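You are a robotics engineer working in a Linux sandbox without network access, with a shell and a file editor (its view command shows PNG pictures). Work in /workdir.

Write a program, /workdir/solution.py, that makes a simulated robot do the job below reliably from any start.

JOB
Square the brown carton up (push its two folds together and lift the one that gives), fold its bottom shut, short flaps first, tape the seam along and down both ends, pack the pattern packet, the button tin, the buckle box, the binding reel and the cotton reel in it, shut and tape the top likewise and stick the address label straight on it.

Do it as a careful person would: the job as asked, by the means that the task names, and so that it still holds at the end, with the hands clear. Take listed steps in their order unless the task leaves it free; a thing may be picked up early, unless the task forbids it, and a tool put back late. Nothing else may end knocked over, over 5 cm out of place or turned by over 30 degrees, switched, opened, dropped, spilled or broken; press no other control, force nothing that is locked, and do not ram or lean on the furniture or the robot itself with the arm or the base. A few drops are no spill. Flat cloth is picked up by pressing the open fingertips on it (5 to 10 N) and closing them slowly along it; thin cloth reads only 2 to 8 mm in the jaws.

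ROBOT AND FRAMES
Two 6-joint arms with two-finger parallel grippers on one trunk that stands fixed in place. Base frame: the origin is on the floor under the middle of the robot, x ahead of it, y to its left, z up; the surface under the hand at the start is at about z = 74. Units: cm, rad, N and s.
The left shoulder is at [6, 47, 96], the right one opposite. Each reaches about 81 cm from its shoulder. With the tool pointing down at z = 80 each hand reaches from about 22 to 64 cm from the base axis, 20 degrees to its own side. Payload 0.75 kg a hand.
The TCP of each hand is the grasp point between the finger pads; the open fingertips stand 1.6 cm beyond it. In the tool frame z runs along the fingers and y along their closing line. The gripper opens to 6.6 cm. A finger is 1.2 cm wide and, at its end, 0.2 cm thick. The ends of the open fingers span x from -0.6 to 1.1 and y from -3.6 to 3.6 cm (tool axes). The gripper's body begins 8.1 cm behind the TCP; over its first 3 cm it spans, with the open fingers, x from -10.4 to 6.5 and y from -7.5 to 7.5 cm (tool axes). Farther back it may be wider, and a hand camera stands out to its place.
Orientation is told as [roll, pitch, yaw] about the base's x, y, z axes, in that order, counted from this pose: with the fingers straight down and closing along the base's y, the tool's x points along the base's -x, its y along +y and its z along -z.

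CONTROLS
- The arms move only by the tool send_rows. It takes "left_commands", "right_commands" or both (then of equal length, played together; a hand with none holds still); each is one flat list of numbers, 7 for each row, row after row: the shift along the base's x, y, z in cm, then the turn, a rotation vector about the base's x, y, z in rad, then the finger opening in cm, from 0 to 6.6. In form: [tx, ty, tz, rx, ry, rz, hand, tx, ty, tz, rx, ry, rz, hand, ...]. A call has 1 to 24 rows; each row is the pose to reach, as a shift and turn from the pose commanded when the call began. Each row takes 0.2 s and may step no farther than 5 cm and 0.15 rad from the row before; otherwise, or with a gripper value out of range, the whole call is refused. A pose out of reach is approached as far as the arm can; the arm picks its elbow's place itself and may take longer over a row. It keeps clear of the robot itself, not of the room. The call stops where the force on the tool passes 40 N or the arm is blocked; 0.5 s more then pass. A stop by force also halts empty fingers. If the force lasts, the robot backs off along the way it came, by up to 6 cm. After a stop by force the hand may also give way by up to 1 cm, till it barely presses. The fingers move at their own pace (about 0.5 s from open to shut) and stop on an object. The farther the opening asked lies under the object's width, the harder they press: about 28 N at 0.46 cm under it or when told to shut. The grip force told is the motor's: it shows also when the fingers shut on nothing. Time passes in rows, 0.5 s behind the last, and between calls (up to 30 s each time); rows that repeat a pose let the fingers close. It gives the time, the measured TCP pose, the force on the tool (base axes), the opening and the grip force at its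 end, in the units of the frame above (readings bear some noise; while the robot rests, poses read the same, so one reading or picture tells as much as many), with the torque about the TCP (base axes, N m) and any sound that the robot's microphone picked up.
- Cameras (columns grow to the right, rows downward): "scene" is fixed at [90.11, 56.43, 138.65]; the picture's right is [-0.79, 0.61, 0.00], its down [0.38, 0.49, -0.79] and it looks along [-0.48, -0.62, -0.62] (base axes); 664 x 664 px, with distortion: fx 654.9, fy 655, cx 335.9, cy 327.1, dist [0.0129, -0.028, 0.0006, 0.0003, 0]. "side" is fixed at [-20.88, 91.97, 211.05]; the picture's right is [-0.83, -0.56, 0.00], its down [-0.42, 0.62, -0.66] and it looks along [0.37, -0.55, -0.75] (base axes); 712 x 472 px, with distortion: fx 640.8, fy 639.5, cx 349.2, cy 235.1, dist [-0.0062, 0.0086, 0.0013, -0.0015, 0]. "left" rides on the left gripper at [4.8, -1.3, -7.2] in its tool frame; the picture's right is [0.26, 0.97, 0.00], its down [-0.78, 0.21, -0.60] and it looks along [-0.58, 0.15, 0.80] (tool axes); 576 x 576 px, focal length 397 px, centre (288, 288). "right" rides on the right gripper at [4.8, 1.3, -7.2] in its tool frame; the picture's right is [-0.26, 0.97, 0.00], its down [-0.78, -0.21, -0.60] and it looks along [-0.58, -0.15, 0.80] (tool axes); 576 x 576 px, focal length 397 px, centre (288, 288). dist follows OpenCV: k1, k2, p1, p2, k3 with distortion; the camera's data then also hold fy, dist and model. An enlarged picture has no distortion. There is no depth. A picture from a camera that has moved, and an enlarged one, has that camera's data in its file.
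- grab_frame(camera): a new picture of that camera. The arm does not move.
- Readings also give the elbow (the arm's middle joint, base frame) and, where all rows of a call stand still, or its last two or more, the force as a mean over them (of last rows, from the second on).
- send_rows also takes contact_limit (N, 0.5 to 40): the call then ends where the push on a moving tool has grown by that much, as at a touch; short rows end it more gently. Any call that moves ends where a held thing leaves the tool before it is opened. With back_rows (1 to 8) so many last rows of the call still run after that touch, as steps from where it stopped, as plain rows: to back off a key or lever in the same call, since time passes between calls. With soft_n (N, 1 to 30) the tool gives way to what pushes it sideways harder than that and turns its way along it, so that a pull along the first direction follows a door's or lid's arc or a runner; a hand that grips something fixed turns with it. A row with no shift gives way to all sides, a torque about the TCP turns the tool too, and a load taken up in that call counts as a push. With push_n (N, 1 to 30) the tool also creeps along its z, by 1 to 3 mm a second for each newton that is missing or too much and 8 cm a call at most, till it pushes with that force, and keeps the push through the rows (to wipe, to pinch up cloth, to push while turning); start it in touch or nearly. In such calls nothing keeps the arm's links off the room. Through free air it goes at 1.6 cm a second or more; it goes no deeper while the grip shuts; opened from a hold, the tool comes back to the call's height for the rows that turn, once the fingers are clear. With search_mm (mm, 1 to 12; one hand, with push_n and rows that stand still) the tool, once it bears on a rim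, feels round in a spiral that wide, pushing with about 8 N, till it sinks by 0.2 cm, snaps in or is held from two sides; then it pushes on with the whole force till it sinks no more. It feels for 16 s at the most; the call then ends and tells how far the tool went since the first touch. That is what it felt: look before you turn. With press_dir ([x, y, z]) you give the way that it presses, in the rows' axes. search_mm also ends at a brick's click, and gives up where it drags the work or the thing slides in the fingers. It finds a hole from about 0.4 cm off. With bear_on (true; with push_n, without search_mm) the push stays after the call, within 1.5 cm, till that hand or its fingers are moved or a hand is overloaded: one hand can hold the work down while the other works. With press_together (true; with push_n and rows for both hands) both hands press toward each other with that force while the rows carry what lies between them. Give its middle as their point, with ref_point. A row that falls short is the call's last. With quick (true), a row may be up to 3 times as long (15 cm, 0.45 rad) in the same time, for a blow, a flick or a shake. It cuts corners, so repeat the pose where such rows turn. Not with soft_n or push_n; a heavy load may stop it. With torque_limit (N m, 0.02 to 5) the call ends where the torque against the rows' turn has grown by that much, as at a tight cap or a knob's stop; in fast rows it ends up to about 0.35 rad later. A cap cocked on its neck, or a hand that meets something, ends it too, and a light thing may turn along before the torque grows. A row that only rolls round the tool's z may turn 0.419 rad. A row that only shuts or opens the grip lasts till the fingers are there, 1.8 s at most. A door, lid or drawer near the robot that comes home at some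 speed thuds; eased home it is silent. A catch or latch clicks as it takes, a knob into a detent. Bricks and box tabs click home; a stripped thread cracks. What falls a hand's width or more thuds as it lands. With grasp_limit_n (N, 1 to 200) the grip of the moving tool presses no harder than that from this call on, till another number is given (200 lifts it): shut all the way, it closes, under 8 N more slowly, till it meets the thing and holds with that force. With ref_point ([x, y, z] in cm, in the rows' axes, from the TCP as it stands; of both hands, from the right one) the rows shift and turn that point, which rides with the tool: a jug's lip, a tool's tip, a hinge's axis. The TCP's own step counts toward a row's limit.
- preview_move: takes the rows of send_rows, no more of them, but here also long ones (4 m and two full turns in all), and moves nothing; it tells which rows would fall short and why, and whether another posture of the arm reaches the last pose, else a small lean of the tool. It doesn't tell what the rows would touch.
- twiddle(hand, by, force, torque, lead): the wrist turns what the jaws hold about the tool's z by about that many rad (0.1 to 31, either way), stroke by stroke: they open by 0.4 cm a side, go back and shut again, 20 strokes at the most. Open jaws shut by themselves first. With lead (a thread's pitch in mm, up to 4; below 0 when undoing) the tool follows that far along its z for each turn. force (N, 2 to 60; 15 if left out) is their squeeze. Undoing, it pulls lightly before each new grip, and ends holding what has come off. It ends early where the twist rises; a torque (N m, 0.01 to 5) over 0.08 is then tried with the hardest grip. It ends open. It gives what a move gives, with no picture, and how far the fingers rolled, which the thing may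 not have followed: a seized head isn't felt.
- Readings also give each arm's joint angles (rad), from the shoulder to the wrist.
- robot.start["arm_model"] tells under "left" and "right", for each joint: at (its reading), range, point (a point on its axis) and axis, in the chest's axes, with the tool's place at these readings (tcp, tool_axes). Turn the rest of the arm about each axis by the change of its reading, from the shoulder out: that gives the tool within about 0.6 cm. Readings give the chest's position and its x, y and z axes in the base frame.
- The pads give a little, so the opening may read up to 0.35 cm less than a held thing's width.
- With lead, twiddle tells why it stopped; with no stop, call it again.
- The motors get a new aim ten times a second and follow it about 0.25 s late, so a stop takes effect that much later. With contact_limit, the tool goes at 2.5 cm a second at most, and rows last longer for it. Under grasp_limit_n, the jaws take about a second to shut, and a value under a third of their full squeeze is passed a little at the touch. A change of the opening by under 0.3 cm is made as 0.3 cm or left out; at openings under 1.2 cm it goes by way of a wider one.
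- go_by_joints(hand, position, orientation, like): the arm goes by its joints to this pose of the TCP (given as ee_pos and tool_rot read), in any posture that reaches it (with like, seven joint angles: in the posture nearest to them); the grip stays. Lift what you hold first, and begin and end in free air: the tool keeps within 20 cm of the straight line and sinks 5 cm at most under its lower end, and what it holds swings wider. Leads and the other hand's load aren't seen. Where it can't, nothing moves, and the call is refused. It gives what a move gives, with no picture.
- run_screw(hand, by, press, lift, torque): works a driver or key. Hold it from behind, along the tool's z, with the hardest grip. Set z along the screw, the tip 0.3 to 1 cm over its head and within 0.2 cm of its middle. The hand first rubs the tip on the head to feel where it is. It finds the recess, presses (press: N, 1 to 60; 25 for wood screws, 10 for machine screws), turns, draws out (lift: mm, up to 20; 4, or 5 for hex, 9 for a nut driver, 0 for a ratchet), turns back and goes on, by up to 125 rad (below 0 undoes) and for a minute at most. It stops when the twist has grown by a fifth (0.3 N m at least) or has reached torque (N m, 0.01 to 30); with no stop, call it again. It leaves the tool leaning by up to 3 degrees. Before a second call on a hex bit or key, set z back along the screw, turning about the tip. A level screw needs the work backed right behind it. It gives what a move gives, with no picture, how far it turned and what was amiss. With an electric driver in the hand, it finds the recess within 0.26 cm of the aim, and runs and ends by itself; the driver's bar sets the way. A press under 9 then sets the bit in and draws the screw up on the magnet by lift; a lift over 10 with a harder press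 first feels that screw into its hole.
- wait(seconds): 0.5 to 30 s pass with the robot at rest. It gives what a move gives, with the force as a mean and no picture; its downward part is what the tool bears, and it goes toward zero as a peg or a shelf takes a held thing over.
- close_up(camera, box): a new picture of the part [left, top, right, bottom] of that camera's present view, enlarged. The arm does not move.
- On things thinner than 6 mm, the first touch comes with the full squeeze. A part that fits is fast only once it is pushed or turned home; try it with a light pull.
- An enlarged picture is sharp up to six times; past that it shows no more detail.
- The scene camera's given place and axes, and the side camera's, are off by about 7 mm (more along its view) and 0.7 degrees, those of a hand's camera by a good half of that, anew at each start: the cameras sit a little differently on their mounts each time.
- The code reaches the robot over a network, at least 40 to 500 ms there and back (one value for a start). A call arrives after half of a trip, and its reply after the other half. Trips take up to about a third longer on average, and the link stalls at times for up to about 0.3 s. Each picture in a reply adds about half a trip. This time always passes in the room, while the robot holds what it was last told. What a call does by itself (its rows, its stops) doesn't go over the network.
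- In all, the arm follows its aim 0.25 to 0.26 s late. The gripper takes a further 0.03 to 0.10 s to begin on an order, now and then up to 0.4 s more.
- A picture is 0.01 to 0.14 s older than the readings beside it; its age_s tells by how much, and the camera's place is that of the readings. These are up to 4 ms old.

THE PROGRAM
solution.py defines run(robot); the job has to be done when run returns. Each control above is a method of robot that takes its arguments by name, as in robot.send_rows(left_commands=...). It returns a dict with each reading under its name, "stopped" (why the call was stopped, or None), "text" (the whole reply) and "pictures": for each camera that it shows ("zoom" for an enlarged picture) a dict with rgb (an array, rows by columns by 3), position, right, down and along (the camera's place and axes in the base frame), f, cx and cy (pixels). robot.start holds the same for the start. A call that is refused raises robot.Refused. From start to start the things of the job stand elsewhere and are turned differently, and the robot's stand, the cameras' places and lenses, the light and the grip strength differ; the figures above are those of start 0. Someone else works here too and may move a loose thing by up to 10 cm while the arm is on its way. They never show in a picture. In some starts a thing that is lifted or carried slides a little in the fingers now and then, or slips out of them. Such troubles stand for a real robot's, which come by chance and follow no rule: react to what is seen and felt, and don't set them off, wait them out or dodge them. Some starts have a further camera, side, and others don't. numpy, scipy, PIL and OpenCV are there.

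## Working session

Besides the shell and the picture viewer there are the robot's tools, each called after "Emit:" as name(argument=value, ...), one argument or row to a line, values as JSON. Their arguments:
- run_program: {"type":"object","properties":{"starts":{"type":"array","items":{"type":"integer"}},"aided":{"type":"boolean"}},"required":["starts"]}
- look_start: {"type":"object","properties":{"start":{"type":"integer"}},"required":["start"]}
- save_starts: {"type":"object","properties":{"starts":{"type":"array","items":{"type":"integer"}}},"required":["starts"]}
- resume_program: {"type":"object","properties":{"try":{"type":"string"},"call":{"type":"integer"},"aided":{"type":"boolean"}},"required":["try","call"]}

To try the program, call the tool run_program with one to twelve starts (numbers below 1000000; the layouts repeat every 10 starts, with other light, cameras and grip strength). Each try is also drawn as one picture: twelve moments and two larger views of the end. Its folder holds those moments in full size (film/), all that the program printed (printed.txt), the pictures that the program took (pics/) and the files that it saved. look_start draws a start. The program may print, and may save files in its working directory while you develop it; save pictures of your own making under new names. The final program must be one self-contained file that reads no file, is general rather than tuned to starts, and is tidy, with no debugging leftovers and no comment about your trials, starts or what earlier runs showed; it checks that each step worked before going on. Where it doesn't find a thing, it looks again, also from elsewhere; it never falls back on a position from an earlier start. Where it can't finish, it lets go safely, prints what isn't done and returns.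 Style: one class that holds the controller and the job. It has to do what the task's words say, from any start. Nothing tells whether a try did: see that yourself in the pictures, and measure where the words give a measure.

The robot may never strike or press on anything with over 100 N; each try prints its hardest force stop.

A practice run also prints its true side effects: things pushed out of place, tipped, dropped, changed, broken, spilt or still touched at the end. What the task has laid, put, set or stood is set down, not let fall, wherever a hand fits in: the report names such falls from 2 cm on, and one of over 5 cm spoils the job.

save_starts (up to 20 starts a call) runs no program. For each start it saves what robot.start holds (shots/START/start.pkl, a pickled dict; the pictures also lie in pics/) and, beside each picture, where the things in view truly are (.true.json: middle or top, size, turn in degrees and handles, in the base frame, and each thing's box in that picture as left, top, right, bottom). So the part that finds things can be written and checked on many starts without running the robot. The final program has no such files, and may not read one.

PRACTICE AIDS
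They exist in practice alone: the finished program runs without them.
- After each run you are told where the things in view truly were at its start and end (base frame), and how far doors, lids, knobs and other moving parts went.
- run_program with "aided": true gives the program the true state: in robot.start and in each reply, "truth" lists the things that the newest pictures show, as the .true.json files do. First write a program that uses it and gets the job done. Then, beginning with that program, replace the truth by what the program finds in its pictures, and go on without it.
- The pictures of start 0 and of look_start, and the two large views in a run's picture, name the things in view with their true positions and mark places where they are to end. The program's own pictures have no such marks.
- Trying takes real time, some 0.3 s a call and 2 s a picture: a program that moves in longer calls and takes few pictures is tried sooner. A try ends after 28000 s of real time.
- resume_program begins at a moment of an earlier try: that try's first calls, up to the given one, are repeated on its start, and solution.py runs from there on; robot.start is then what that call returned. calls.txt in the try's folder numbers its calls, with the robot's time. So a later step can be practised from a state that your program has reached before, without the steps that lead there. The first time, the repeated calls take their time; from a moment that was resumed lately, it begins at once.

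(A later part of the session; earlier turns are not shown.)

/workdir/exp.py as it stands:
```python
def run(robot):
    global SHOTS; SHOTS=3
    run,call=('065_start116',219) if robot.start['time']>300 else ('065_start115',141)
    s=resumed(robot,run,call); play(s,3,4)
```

```bash
cd /workdir && wc -l src/*.py exp.py dry.py
```

```text
  173 src/00_head.py
  329 src/05_sight.py
    5 src/09_class.py
  180 src/10_motion.py
  164 src/20_look.py
  160 src/30_square.py
  148 src/40_turn.py
  202 src/50_tape.py
   41 src/60_flip.py
  109 src/70_pack.py
   53 src/80_label.py
    7 src/85_job.py
  113 src/90_dev.py
    4 exp.py
   23 dry.py
 1711 total
```

```bash
cd /workdir && cat src/00_head.py src/05_sight.py
```

```text
"""Square a flat carton, tape its bottom, pack it, tape its top and label it, with two arms."""
import re
from collections import namedtuple
from types import SimpleNamespace

import cv2
import numpy as np
from scipy.ndimage import map_coordinates
from scipy.optimize import least_squares
from scipy.spatial.transform import Rotation

HANDS = ("left", "right")
UP = np.array([0.0, 0.0, 1.0])
TABLE, CLUTTER = 74.0, 8.5

# Arm: shoulder places, link lengths (cm), joint ranges (rad) and joint stiffness (N m / rad).
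SHOULDER = {"left": np.array([6.0, 47.0, 96.0]), "right": np.array([6.0, -47.0, 96.0])}
MIRROR = {"left": -1.0, "right": 1.0}
UPPER_ARM, FOREARM, HAND, ELBOW_OFFSET = 30.594, 30.0, 19.97, np.arctan2(6, 30)
JOINT_RANGE = np.array([[-3.054, 3.054], [-1.815, 1.2217], [0.035, 3.1067],
                        [-3.054, 3.054], [-1.8326, 2.199], [-3.054, 3.054]])
STIFFNESS = np.array([76.0, 150.0, 230.0, 65.0, 100.0, 15.0])
# Droop of each joint (mrad) for a cm of lever of elbow, wrist, hand and hand camera, and its friction (mrad, share of droop).
WEIGHT = np.array([[0, 0, 0, 0], [0.172, 0.349, 0.37, -0.09], [0, 0.283, 0, 0],
                   [0, 0, 0.97, -0.04], [0, 0, 0.72, -0.19], [0, 0, 0, 0.48]])
FRICTION = np.array([[4.8, 2.1, 2.0, 3.2, 2.6, 6.3], [0, 0.53, 0.88, 0.07, 0.11, 0]])
TIP, MIDDLE, EDGE, OPEN, SPREAD = 1.6, 0.39, 0.49, 6.6, 5.0
# A finger's faces near its end: where they lie in the tool's x and, from the opening, in its y, and how they slope.
FINGER_X, FINGER_Y = [(-0.1, -0.4), (0.88, 0.19)], [(0, 0.12), (0.15, 0.47)]
# How far the six joints (degrees), a hand camera's place (cm) and its axes (degrees) may be from what is read.
ARM_SPREAD = [1.3, 0.7, 0.7, 3, 1.5, 3, 0.35, 0.35, 0.35, 0.4, 0.4, 0.4]

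# Points that outline a hand, in tool axes from the TCP.
OUTLINE = np.array([(x, side * y, z) for side in (-1, 1) for x, y, z in [
    (0, 3.6, 1.6), (0, 0.5, 1.6), (1.8, 4.5, -3), (-1.8, 4.5, -3), (2.8, 7.5, -8.1), (-2.8, 7.5, -8.1), (2.8, 7.5, -12),
    (-2.8, 7.5, -12), (6.5, 2.3, -6.5), (6.5, 2.3, -9), (-7, 2.2, -9), (-10.4, 2.2, -10), (-10.4, 2.2, -14),
    (3.5, 3.5, -16), (-3.5, 3.5, -16), (3.5, 3.5, -23), (-3.5, 3.5, -23)]])

# Carton, between its creases.
LONG, WIDE, HIGH, FLAP, CARD, SLOT = 22.0, 15.0, 10.1, 7.5, 0.35, 0.7
# How far the long flaps stay bent outward while the carton is packed.
SPLAY = 18

# Tape gun, in its own axes: x from handle to roller, z along the roller.
ROLLER, ROLLER_RADIUS, HANDLE = np.array([14.25, -5.0, 0.0]), 1.15, np.array([-5.2, -1.7, 0.0])
ROLL, ROLL_RADIUS = np.array([3.7, 0.6, 0.0]), 5.35
GUN_OUTLINE = np.array([(x, y, z) for z in (-2.9, 2.9) for x, y in [(15.4, -6.2), (15.4, -2.5), (8, 5), (3.7, 6.3), (-2, 3), (-15.3, -1.7)]])

# The goods: their size, the colour and width of what is looked for, where they are gripped (from their middle), their place
# in the carton (along it and above its floor) and the lean of the hand that puts them there.
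Good = namedtuple("Good", "size colour mark grip place level lean")
GOODS = {"pattern packet": Good((13.0, 5.6, 2.0), "pale", None, -1.2, 2.2, 0.0, 6),
         "button tin": Good((5.4, 5.4, 2.4), "yellow", 4.3, 0.0, -1.3, 2.0, 10),
         "buckle box": Good((5.6, 4.0, 2.2), "blue", None, 0.0, 4.9, 2.0, -5),
         "binding reel": Good((5.2, 5.2, 2.2), "green", 4.1, 0.0, -0.7, 4.4, 10),
         "cotton reel": Good((3.6, 3.6, 5.0), "pale", 3.45, 0.0, -7.2, 0.0, 30)}
BOARD = TABLE + 0.9
LABEL, FEEDER = (11.4, 7.6, 0.02), TABLE + 8.4


def vec(*values):
    return np.array(values, float)


def unit(v):
    return np.asarray(v, float) / np.linalg.norm(v)


def sind(a):
    return np.sin(np.radians(a))


def cosd(a):
    return np.cos(np.radians(a))


def heading(a):
    """The level unit vector at an azimuth in degrees."""
    return vec(cosd(a), sind(a), 0)


def azimuth(v):
    return np.degrees(np.arctan2(v[1], v[0]))


def rotation(rotvec):
    return Rotation.from_rotvec(rotvec).as_matrix()


def turn(axis, degrees):
    return rotation(unit(axis) * np.radians(degrees))


def rotvec(R):
    return Rotation.from_matrix(R).as_rotvec()


def tool_axes(z, y):
    """Tool axes with the fingers along z and their closing line as near to y as it gets."""
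    z = unit(z)
    y = unit(y - z * (y @ z))
    return np.column_stack([np.cross(y, z), y, z])


def about_y(a):
    c, s = np.cos(a), np.sin(a)
    return np.array([[c, 0, s], [0, 1, 0], [-s, 0, c]])


def about_z(a):
    c, s = np.cos(a), np.sin(a)
    return np.array([[c, -s, 0], [s, c, 0], [0, 0, 1]])


def forward(hand, q):
    """The TCP's place and axes at the six joint angles q."""
    m = MIRROR[hand]
    waist = about_z(m * q[0])
    fore = waist @ about_y(q[1] + q[2])
    R = fore @ about_z(m * q[3]) @ about_y(q[4]) @ about_z(m * q[5])
    upper = waist @ about_y(q[1] + ELBOW_OFFSET)
    return SHOULDER[hand] + upper[:, 2] * UPPER_ARM + fore[:, 2] * FOREARM + R[:, 2] * HAND, R


def stretch(hand, p, R):
    """How far the wrist is from the shoulder with the tool at this pose."""
    return np.linalg.norm(p - R[:, 2] * HAND - SHOULDER[hand])


def postures(hand, p, R):
    """The two sets of joint angles that reach a pose, or come nearest to it."""
    m = MIRROR[hand]
    w = p - R[:, 2] * HAND - SHOULDER[hand]
    waist = np.arctan2(w[1], w[0])
    bend = np.arccos(np.clip((w @ w - UPPER_ARM ** 2 - FOREARM ** 2) / (2 * UPPER_ARM * FOREARM), -1, 0.95))
    lift = np.arctan2(np.hypot(w[0], w[1]), w[2]) - np.arctan2(FOREARM * np.sin(bend), UPPER_ARM + FOREARM * np.cos(bend))
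    M = (about_z(waist) @ about_y(lift + bend)).T @ R
    roll, pitch, spin = np.arctan2(M[1, 2], M[0, 2]), np.arccos(np.clip(M[2, 2], -1, 1)), np.arctan2(M[2, 1], -M[2, 0])
    arm = [m * waist, lift - ELBOW_OFFSET, bend + ELBOW_OFFSET]
    return (vec(*arm, m * roll, pitch, m * spin),
            vec(*arm, m * (roll - np.copysign(np.pi, roll)), -pitch, m * (spin - np.copysign(np.pi, spin))))


def room(q):
    """The least distance of a joint from the end of its range."""
    return min((q - JOINT_RANGE[:, 0]).min(), (JOINT_RANGE[:, 1] - q).min())


def nearest_posture(hand, p, R, near):
    return min(postures(hand, p, R), key=lambda q: np.abs(q - near).sum())


def yielding(hand, q):
    """The joints' droop under the arm's own weight, and their give for a force and a torque (N, N cm) at the TCP, in rad."""
    def marks(q):
        p, R = forward(hand, q)
        spin = R @ axes.T
        return vec(*p, spin[2, 1], spin[0, 2], spin[1, 0],
                   UPPER_ARM * np.cos(q[1] + ELBOW_OFFSET), p[2] - R[2, 2] * HAND, R[2, 2] * 10, R[2, 0] * 10)

    axes = forward(hand, q)[1]
    slopes = (np.array([marks(q + 1e-5 * e) for e in np.eye(6)]) - marks(q)) / 1e-5
    return -(slopes[:, 6:] * WEIGHT).sum(axis=1) / 1000, slopes[:, :6] / STIFFNESS[:, None] / 100


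def wrench(force, lever=np.zeros(3)):
    """A force that acts at `lever` from the TCP, with its torque."""
    return vec(*force, *np.cross(lever, force))


def at_tip(point, R, edge=0.0, side=0.0):
    """The TCP pose that puts the fingertips' middle at a point, or a spot beside it along the tool's x and y."""
    return point - R @ vec(MIDDLE + edge, side, TIP), R


# -------------------------------------------------------------------- shapes, and fitting them to pictures

CUBE = np.array([(x, y, z) for x in (-0.5, 0.5) for y in (-0.5, 0.5) for z in (-0.5, 0.5)])
# The places of the table, for maps of it from above.
STEP = 0.5
GRID = np.stack(np.meshgrid(np.arange(10, 85, STEP), np.arange(-80, 80, STEP), indexing="ij"), axis=-1)


def block(centre, axes, size):
    return centre + CUBE * size @ np.transpose(axes)


def disc(centre, axes, diameter, height):
    ring = [(cosd(a) * diameter / 2, sind(a) * diameter / 2, z * height) for a in range(0, 360, 15) for z in (-0.5, 0.5)]
    return centre + np.array(ring) @ np.transpose(axes)


def carton_plates(centre, along, top, shear=90.0, upper=(0, 0, 0, 0), lower=(0, 0, 0, 0)):
    """The walls and flaps of the carton. Flaps are told by how far they are folded in: front, left, back, right."""
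    across = np.cross(top, along)
    slant = across * sind(shear) - along * cosd(shear)
    plates = []
    for i, (way, length, out) in enumerate([(along, LONG, -slant * WIDE), (slant, WIDE, along * LONG),
                                            (-along, LONG, slant * WIDE), (-slant, WIDE, -along * LONG)]):
        normal, middle = np.cross(way, top), centre + out / 2
        plates.append(block(middle + normal * CARD / 2, np.transpose([way, top, normal]), (length, HIGH, CARD)))
        for end, angle in ((top, upper[i]), (-top, lower[i])):
            flap, face = end * cosd(angle) - normal * sind(angle), normal * cosd(angle) + end * sind(angle)
            hinge = middle + end * (HIGH / 2 - CARD * (i % 2))
            plates.append(block(hinge + flap * FLAP / 2 + face * CARD / 2, np.transpose([way, flap, face]), (length - SLOT, FLAP, CARD)))
    return plates


def project(view, points):
    local = (np.asarray(points) - view.origin) @ view.axes
    return local[..., :2] / np.maximum(local[..., 2:], 1.0) * view.f + view.centre


def onto(view, pixels, height):
    """Where the rays through pixels meet a level plane."""
    rays = np.insert((np.asarray(pixels, float) - view.centre) / view.f, 2, 1, axis=-1) @ view.axes.T
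    return view.origin + rays * (height - view.origin[2]) / rays[..., 2:]


def moved(view, change):
    """The view from a camera that is shifted by change[:3] and turned by change[3:] degrees."""
    return SimpleNamespace(**{**vars(view), "origin": view.origin + change[:3], "axes": rotation(np.radians(change[3:])) @ view.axes})


def outside(view, solids, pixels):
    """How far pixels lie outside the outline of convex solids, in cm at the solids."""
    distance = np.full(len(pixels), np.inf)
    for solid in solids:
        flat = project(view, solid)
        hull = flat[cv2.convexHull(flat.astype(np.float32), returnPoints=False)[:, 0]]
        sides = np.roll(hull, -1, axis=0) - hull
        normals = sides[:, ::-1] * (1, -1) / (np.hypot(*sides.T)[:, None] + 1e-9)
        distance = np.minimum(distance, (normals @ pixels.T - (normals * hull).sum(axis=1)[:, None]).max(axis=0))
    return distance * np.linalg.norm(np.mean([s[0] for s in solids], axis=0) - view.origin) / view.f


def grown(mask, pixels):
    """A mask widened, or below zero narrowed, by so many pixels."""
    size = 2 * abs(int(pixels)) + 1
    return (cv2.dilate if pixels > 0 else cv2.erode)(mask.astype(np.uint8), np.ones((size, size), np.uint8)) > 0


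def cleaned(mask, pixels=1):
    return grown(grown(mask, -pixels), pixels)


def distances(mask):
    """How far each pixel is from a mask."""
    return np.minimum(cv2.distanceTransform((~mask).astype(np.uint8), cv2.DIST_L2, 3), 1e4)


def covered(view, solids):
    """The pixels that solids cover."""
    mask = np.zeros(view.light.shape, np.uint8)
    for solid in solids:
        if ((solid - view.origin) @ view.axes[:, 2]).min() > 1:
            cv2.fillConvexPoly(mask, cv2.convexHull(np.clip(project(view, solid), -1e4, 1e4).round().astype(np.int32)), 1)
    return mask > 0


def evidence(view, thing, backdrop, solids, margin, count=250):
    """Sample pixels of a thing, of the backdrop and of the border between them, within a margin of solids."""
    def sample(mask):
        pixels = np.argwhere(mask & (beyond < reach))[:, ::-1] + 0.5
        return pixels[np.random.default_rng(0).permutation(len(pixels))[:count]]

    model, reach = covered(view, solids), margin * view.f / np.linalg.norm(solids[0][0] - view.origin)
    inward, outward, beyond = distances(thing), distances(backdrop), distances(model) - distances(~model)
    facing = np.sum(np.multiply(np.gradient(inward - outward), np.gradient(beyond)), axis=0) > 0
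    return sample(facing & (inward + outward < 4.5) & (np.abs(inward - outward) < 1.1)), sample(thing), sample(backdrop & (beyond > -reach))


def misfit(view, solids, samples):
    border, thing, backdrop = np.split(outside(view, solids, np.vstack(samples)), np.cumsum([len(s) for s in samples[:2]]))
    return np.concatenate([border, np.maximum(thing, 0), np.minimum(backdrop, 0)])


def fit(misses, guess, spread, scales=(1.5, 0.5, 0.15), start=None):
    """The values near a guess that make the misses least, with ever less regard for large misses."""
    guess, spread = vec(*guess), vec(*spread)

    def residuals(x, scale):
        miss = misses(guess + x * spread) / scale
        return np.concatenate([miss / np.sqrt(1 + miss ** 2) / 2, x])

    def slopes(x, scale):
        return (np.array([residuals(x + 1e-4 * e, scale) for e in np.eye(len(x))]) - residuals(x, scale)).T / 1e-4

    x = np.zeros(len(guess)) if start is None else (start - guess) / spread
    for scale in scales:
        x = least_squares(residuals, x, slopes, args=(scale,), method="lm", ftol=1e-3, xtol=1e-3, max_nfev=25).x
    return guess + x * spread


def match(views, masks, shape, guesses, spread, margins):
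    """Fit a shape to the outlines in views, from each guess and looking ever farther round it, until it fits.

    Gives its values, the share of pixels that speak against them and the length of outline that bears them out."""
    def gather(x, margin, count=250):
        return [evidence(view, *mask, shape(*x), margin, count) for view, mask in zip(views, shown)]

    def misses(x):
        solids = shape(*x)
        return np.concatenate([misfit(view, solids, sample) for view, sample in zip(views, samples)])

    shown, fits, fine = [masks(view) for view in views], [], min(margins) / 2
    for margin in margins:
        for guess in guesses:
            samples = gather(guess, margin)
            x = fit(misses, guess, spread, (margin / 2, margin / 5))
            samples = gather(x, fine)
            x = fit(misses, guess, spread, (fine / 3, 0.12), x)
            samples, solids = gather(x, fine), shape(*x)
            length = sum((np.abs(outside(view, solids, border)) < 0.3).sum() * np.linalg.norm(solids[0][0] - view.origin) / view.f / 2
                         for view, (border, _, _) in zip(views, gather(x, 0.5, 3000)))
            fits.append((x, np.mean(np.abs(np.append(misses(x), 1)) > 0.4), length))
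        best = max(fits, key=lambda result: result[2] * (1 - result[1]) ** 3)
        if best[1] < 0.04:
            break
    return best


def sampled(view, image, points):
    """A picture's values at rows and columns of points; NaN where the picture doesn't reach."""
    pixels = project(view, points).astype(np.float32) - 0.5
    pixels[(points - view.origin) @ view.axes[:, 2] < 1] = -9
    return cv2.remap(image.astype(np.float32), pixels[..., 0], pixels[..., 1], cv2.INTER_LINEAR, borderValue=np.nan)


def overhead(view, image, height):
    """A map of a picture's values on a level plane."""
    return sampled(view, image, np.insert(GRID, 2, height, axis=2))


def stripe(view, image, line, across, width):
    """How far beside a line of points a stripe of some width runs that is higher than its sides, and by how much it is."""
    aside, half = np.arange(-6, 6.01, 0.05), width / 2
    strip = sampled(view, image, line[:, None] + aside[:, None] * across)
    rises = np.nan_to_num(strip[:, 6:] - strip[:, :-6]).mean(axis=0)
    height = np.interp(aside - half, aside[3:-3], rises) - np.interp(aside + half, aside[3:-3], rises)
    best = np.argmax(np.where(np.abs(aside) < 3.2, height, -9))
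    return aside[best], height[best]


def search(views, sought, around, reach):
    """The x, y and yaw at which a shape best covers a thing and is surrounded by backdrop, and how well it does so."""
    _, masks, shape, height, yaws = sought
    maps = [np.nan_to_num(overhead(view, thing * 1.0 - backdrop, height)) for view in views for thing, backdrop in [masks(view)]]
    score, best = np.clip(np.sum(maps, axis=0), -1, 1), (-np.inf, None, 0)
    for yaw in yaws:
        stamp = np.zeros((141 * 5, 141 * 5), np.uint8)
        for solid in shape(0, 0, yaw):
            cv2.fillConvexPoly(stamp, cv2.convexHull((solid[:, 1::-1] / STEP * 5 + 352).round().astype(np.int32)), 1)
        inner, ring = (cv2.filter2D(score, -1, k[2::5, 2::5] / np.float32(k[2::5, 2::5].sum()), borderType=cv2.BORDER_CONSTANT)
                       for k in (grown(stamp, -3), grown(stamp, 14) & ~grown(stamp, 4)))
        merit = np.where(np.linalg.norm(GRID - around[:2], axis=2) < reach, inner + np.minimum(inner, -ring), -2)
        at = np.unravel_index(np.argmax(merit), score.shape)
        if merit[at] > best[0]:
            best = (merit[at], vec(*GRID[at], yaw), min(inner[at], -ring[at]))
    return best[1:]


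def tones(rgb, white=None):
    """Brightness, redness and yellowness of each pixel, against the white of the table."""
    colour = cv2.GaussianBlur(rgb.astype(np.float32), (0, 0), 0.8) + 2
    light, tint = colour.mean(axis=2), np.log(colour[..., :2] / colour[..., 1:])
    if white is None:
        plain = (np.abs(tint).sum(axis=2) < 0.4) & (colour.max(axis=2) < 245)
        white = np.median(tint[plain & (light >= np.percentile(light[plain], 75))], axis=0)
    return light / np.percentile(light, 97), tint[..., 0] - white[0], tint[..., 1] - white[1], white


def card_masks(view):
    """The pixels that show card, and those that show table, wall or floor."""
    light, red, yellow = view.light, view.red, view.yellow
    wooden = cv2.GaussianBlur(np.nan_to_num(1.22 * red - yellow), (0, 0), 3)
    card = (red > 0.12) & (yellow > 0.21) & (yellow < 0.6) & (light > 0.12) & (wooden < 0)
    bare = (red + yellow < 0.24) & (light > 0.45)
    floor = (red > 0.08) & (red < 0.3) & (light > 0.25) & (wooden > 0.012)
    return cleaned(card, 2), cleaned(bare) | cleaned(floor, 4)


def gun_masks(view):
    """The pixels of the tape gun's red handle and orange roll, and those that are surely something else."""
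    warmth = view.red + view.yellow / 2
    return cleaned((warmth > 0.55) & (view.light > 0.1)), cleaned(warmth < 0.42)


def colour_masks(colour):
    """Masks for a printed thing of some colour; pale things stand out from the dark boards only."""
    def masks(view):
        light, red, yellow = view.light, view.red, view.yellow
        white = (light > 0.62) & (np.abs(red) < 0.09) & (yellow < 0.2) | (light > 0.42) & (np.abs(red - 0.03) < 0.06) & (np.abs(yellow - 0.09) < 0.07)
        thing = {"yellow": (yellow > 0.45) & (red < 0.33) & (light > 0.25), "green": (red < -0.11) & (yellow > 0.03) & (light > 0.35),
                 "blue": (red < -0.14) & (yellow < -0.12) & (red + yellow < -0.32), "white": white, "pale": white | (red > 0.3)}[colour]
        letter = np.ceil(0.25 * view.f / (view.origin[2] - TABLE))
        thing = cleaned(grown(grown(cleaned(thing), letter), -letter), letter / 2)
        dark = (light < 0.4) | (light < 0.62) & (red + yellow < -0.04)
        return thing, ~thing & (cleaned(dark, 2) if colour in ("white", "pale") else np.isfinite(light))
    return masks


def print_masks(view):
    """The pixels of white paper with print on it, and all others."""
    centimetre = view.f / (view.origin[2] - FEEDER) * -view.axes[2, 2]
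    light = np.nan_to_num(view.light)
    paper = cv2.morphologyEx(light, cv2.MORPH_CLOSE, np.ones((2 * int(0.25 * centimetre) + 3,) * 2, np.uint8))
    white = colour_masks("white")(view)[0]
    printed = white & cleaned(grown(grown(white, -1) & (light < 0.85 * paper), centimetre), 1.4 * centimetre)
    return printed, ~printed & np.isfinite(view.light)


def good_shape(good):
    """What is looked for of one of the goods: a disc on its top, or its whole body."""
    def shape(x, y, yaw, support=BOARD):
        if good.mark:
            depth = good.size[2] if good.mark > good.size[0] - 0.5 else 0.02
            return [disc(vec(x, y, support + good.size[2] - depth / 2), np.eye(3), good.mark, depth)]
        return [block(vec(x, y, support + good.size[2] / 2), turn(UP, yaw), good.size)]
    return shape


def label_shape(x, y, yaw, height=FEEDER):
    return [block(vec(x, y, height), turn(UP, yaw), LABEL)]


def gun_solids(centre, axes):
    return [disc(centre + axes @ ROLL, axes, 2 * ROLL_RADIUS, 5.0), block(centre + axes @ vec(-8.8, -1.6, 0), axes, (12.9, 2.3, 3.2))]


def resting_gun(x, y, yaw, height=TABLE + 3.8):
    return gun_solids(vec(x, y, height), turn(UP, yaw))


def lying(x, y, yaw, shear=2.0):
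    """The carton on its front wall, whose middle is at x, y; `yaw` points along that wall to the left."""
    along = heading(yaw)
    centre = vec(x, y, TABLE + CARD) + (UP * sind(shear) - along * cosd(shear)) * WIDE / 2
    return carton_plates(centre, along, np.cross(along, UP), shear)


def standing(height):
    """The shape of the carton whose rim is at a height; flaps on the table stand straight or, under a low rim, are shut."""
    def shape(x, y, yaw, shear, *flaps):
        return carton_plates(vec(x, y, height - HIGH / 2), heading(yaw), UP, shear, flaps, [90 * (height < TABLE + HIGH + 2)] * 4)
    return shape


def fingers(gap, length=2.5):
    """The ends of the two fingers, in tool axes."""
    return [np.array([(x + back * slope, side * (gap / 2 + y + back * flare), TIP - back)
                      for back in (0, length) for x, slope in FINGER_X for y, flare in FINGER_Y]) for side in (-1, 1)]


def carried(view, p, R):
    """A view given in tool axes, with the tool at a pose."""
    return SimpleNamespace(**{**vars(view), "origin": p + R @ view.origin, "axes": R @ view.axes})


def arm_errors(series, carton):
    """Joint offsets and camera mounts of both arms, and the flat carton's place, from each hand's views of it."""
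    def placed(hand, view, errors):
        return carried(moved(view, errors[6:]), *forward(hand, view.joints + np.radians(errors[:6])))

    def misses(x):
        plates, parts = lying(*x[:3]), []
        for hand, errors in zip(HANDS, x[3:].reshape(2, -1)):
            parts += [misfit(placed(hand, view, errors), plates, view.samples) for view in series[hand]]
            parts.append(3 * misfit(moved(series[hand][0], errors[6:]), fingers(OPEN), tips[hand]))
        return np.concatenate(parts)

    tips = {}
    for hand, views in series.items():
        light = np.max([view.light for view in views], axis=0)
        border, _, backdrop = evidence(views[0], cleaned(light < 0.38), cleaned(light > 0.48), fingers(OPEN, 0.7), 0.9, 150)
        tips[hand] = (border, border[:0], backdrop)
    x = vec(*carton, *np.zeros(24))
    for margin, scales in ((5, (3, 1.2, 0.5)), (1, (0.25, 0.1))):
        for hand, errors in zip(HANDS, x[3:].reshape(2, -1)):
            for view in series[hand]:
                view.samples = evidence(placed(hand, view, errors), *card_masks(view), lying(*x[:3]), margin, 150)
        x = fit(misses, vec(*carton, *np.zeros(24)), [3, 3, 3] + ARM_SPREAD * 2, scales, x)
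    return x[:3], dict(zip(HANDS, x[3:].reshape(2, -1))), np.mean(np.abs(misses(x)) > 0.3)


def camera_error(views, solids):
    """How a fixed camera is shifted and turned, from its views of card in a known place, and the share of pixels against that."""
    def misses(change):
        return np.concatenate([misfit(moved(view, change), solids, sample) for view, sample in zip(views, samples)])

    change = np.zeros(6)
    for margin, scales in ((5, (2, 0.8)), (1, (0.3, 0.1))):
        samples = [evidence(moved(view, change), *card_masks(view), solids, margin) for view in views]
        change = fit(misses, np.zeros(6), [0.7, 0.7, 0.7, 0.6, 0.6, 0.6], scales, change)
    return change, np.mean(np.abs(np.append(misses(change), 1)) > 0.3) + (len(samples[0][0]) < 100)


# What is looked for on the table: its name, masks and shape, the height of its upper face and the ways it may be turned.
Sought = namedtuple("Sought", "name masks shape height yaws")
FLAT_CARTON = Sought("flat carton", card_masks, lying, TABLE + 0.7, range(50, 131, 4))
TAPE_GUN = Sought("tape gun", gun_masks, resting_gun, TABLE + 5.5, range(-40, 61, 5))
ADDRESS_LABEL = Sought("address label", colour_masks("white"), label_shape, FEEDER, range(-40, 41, 10))
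```

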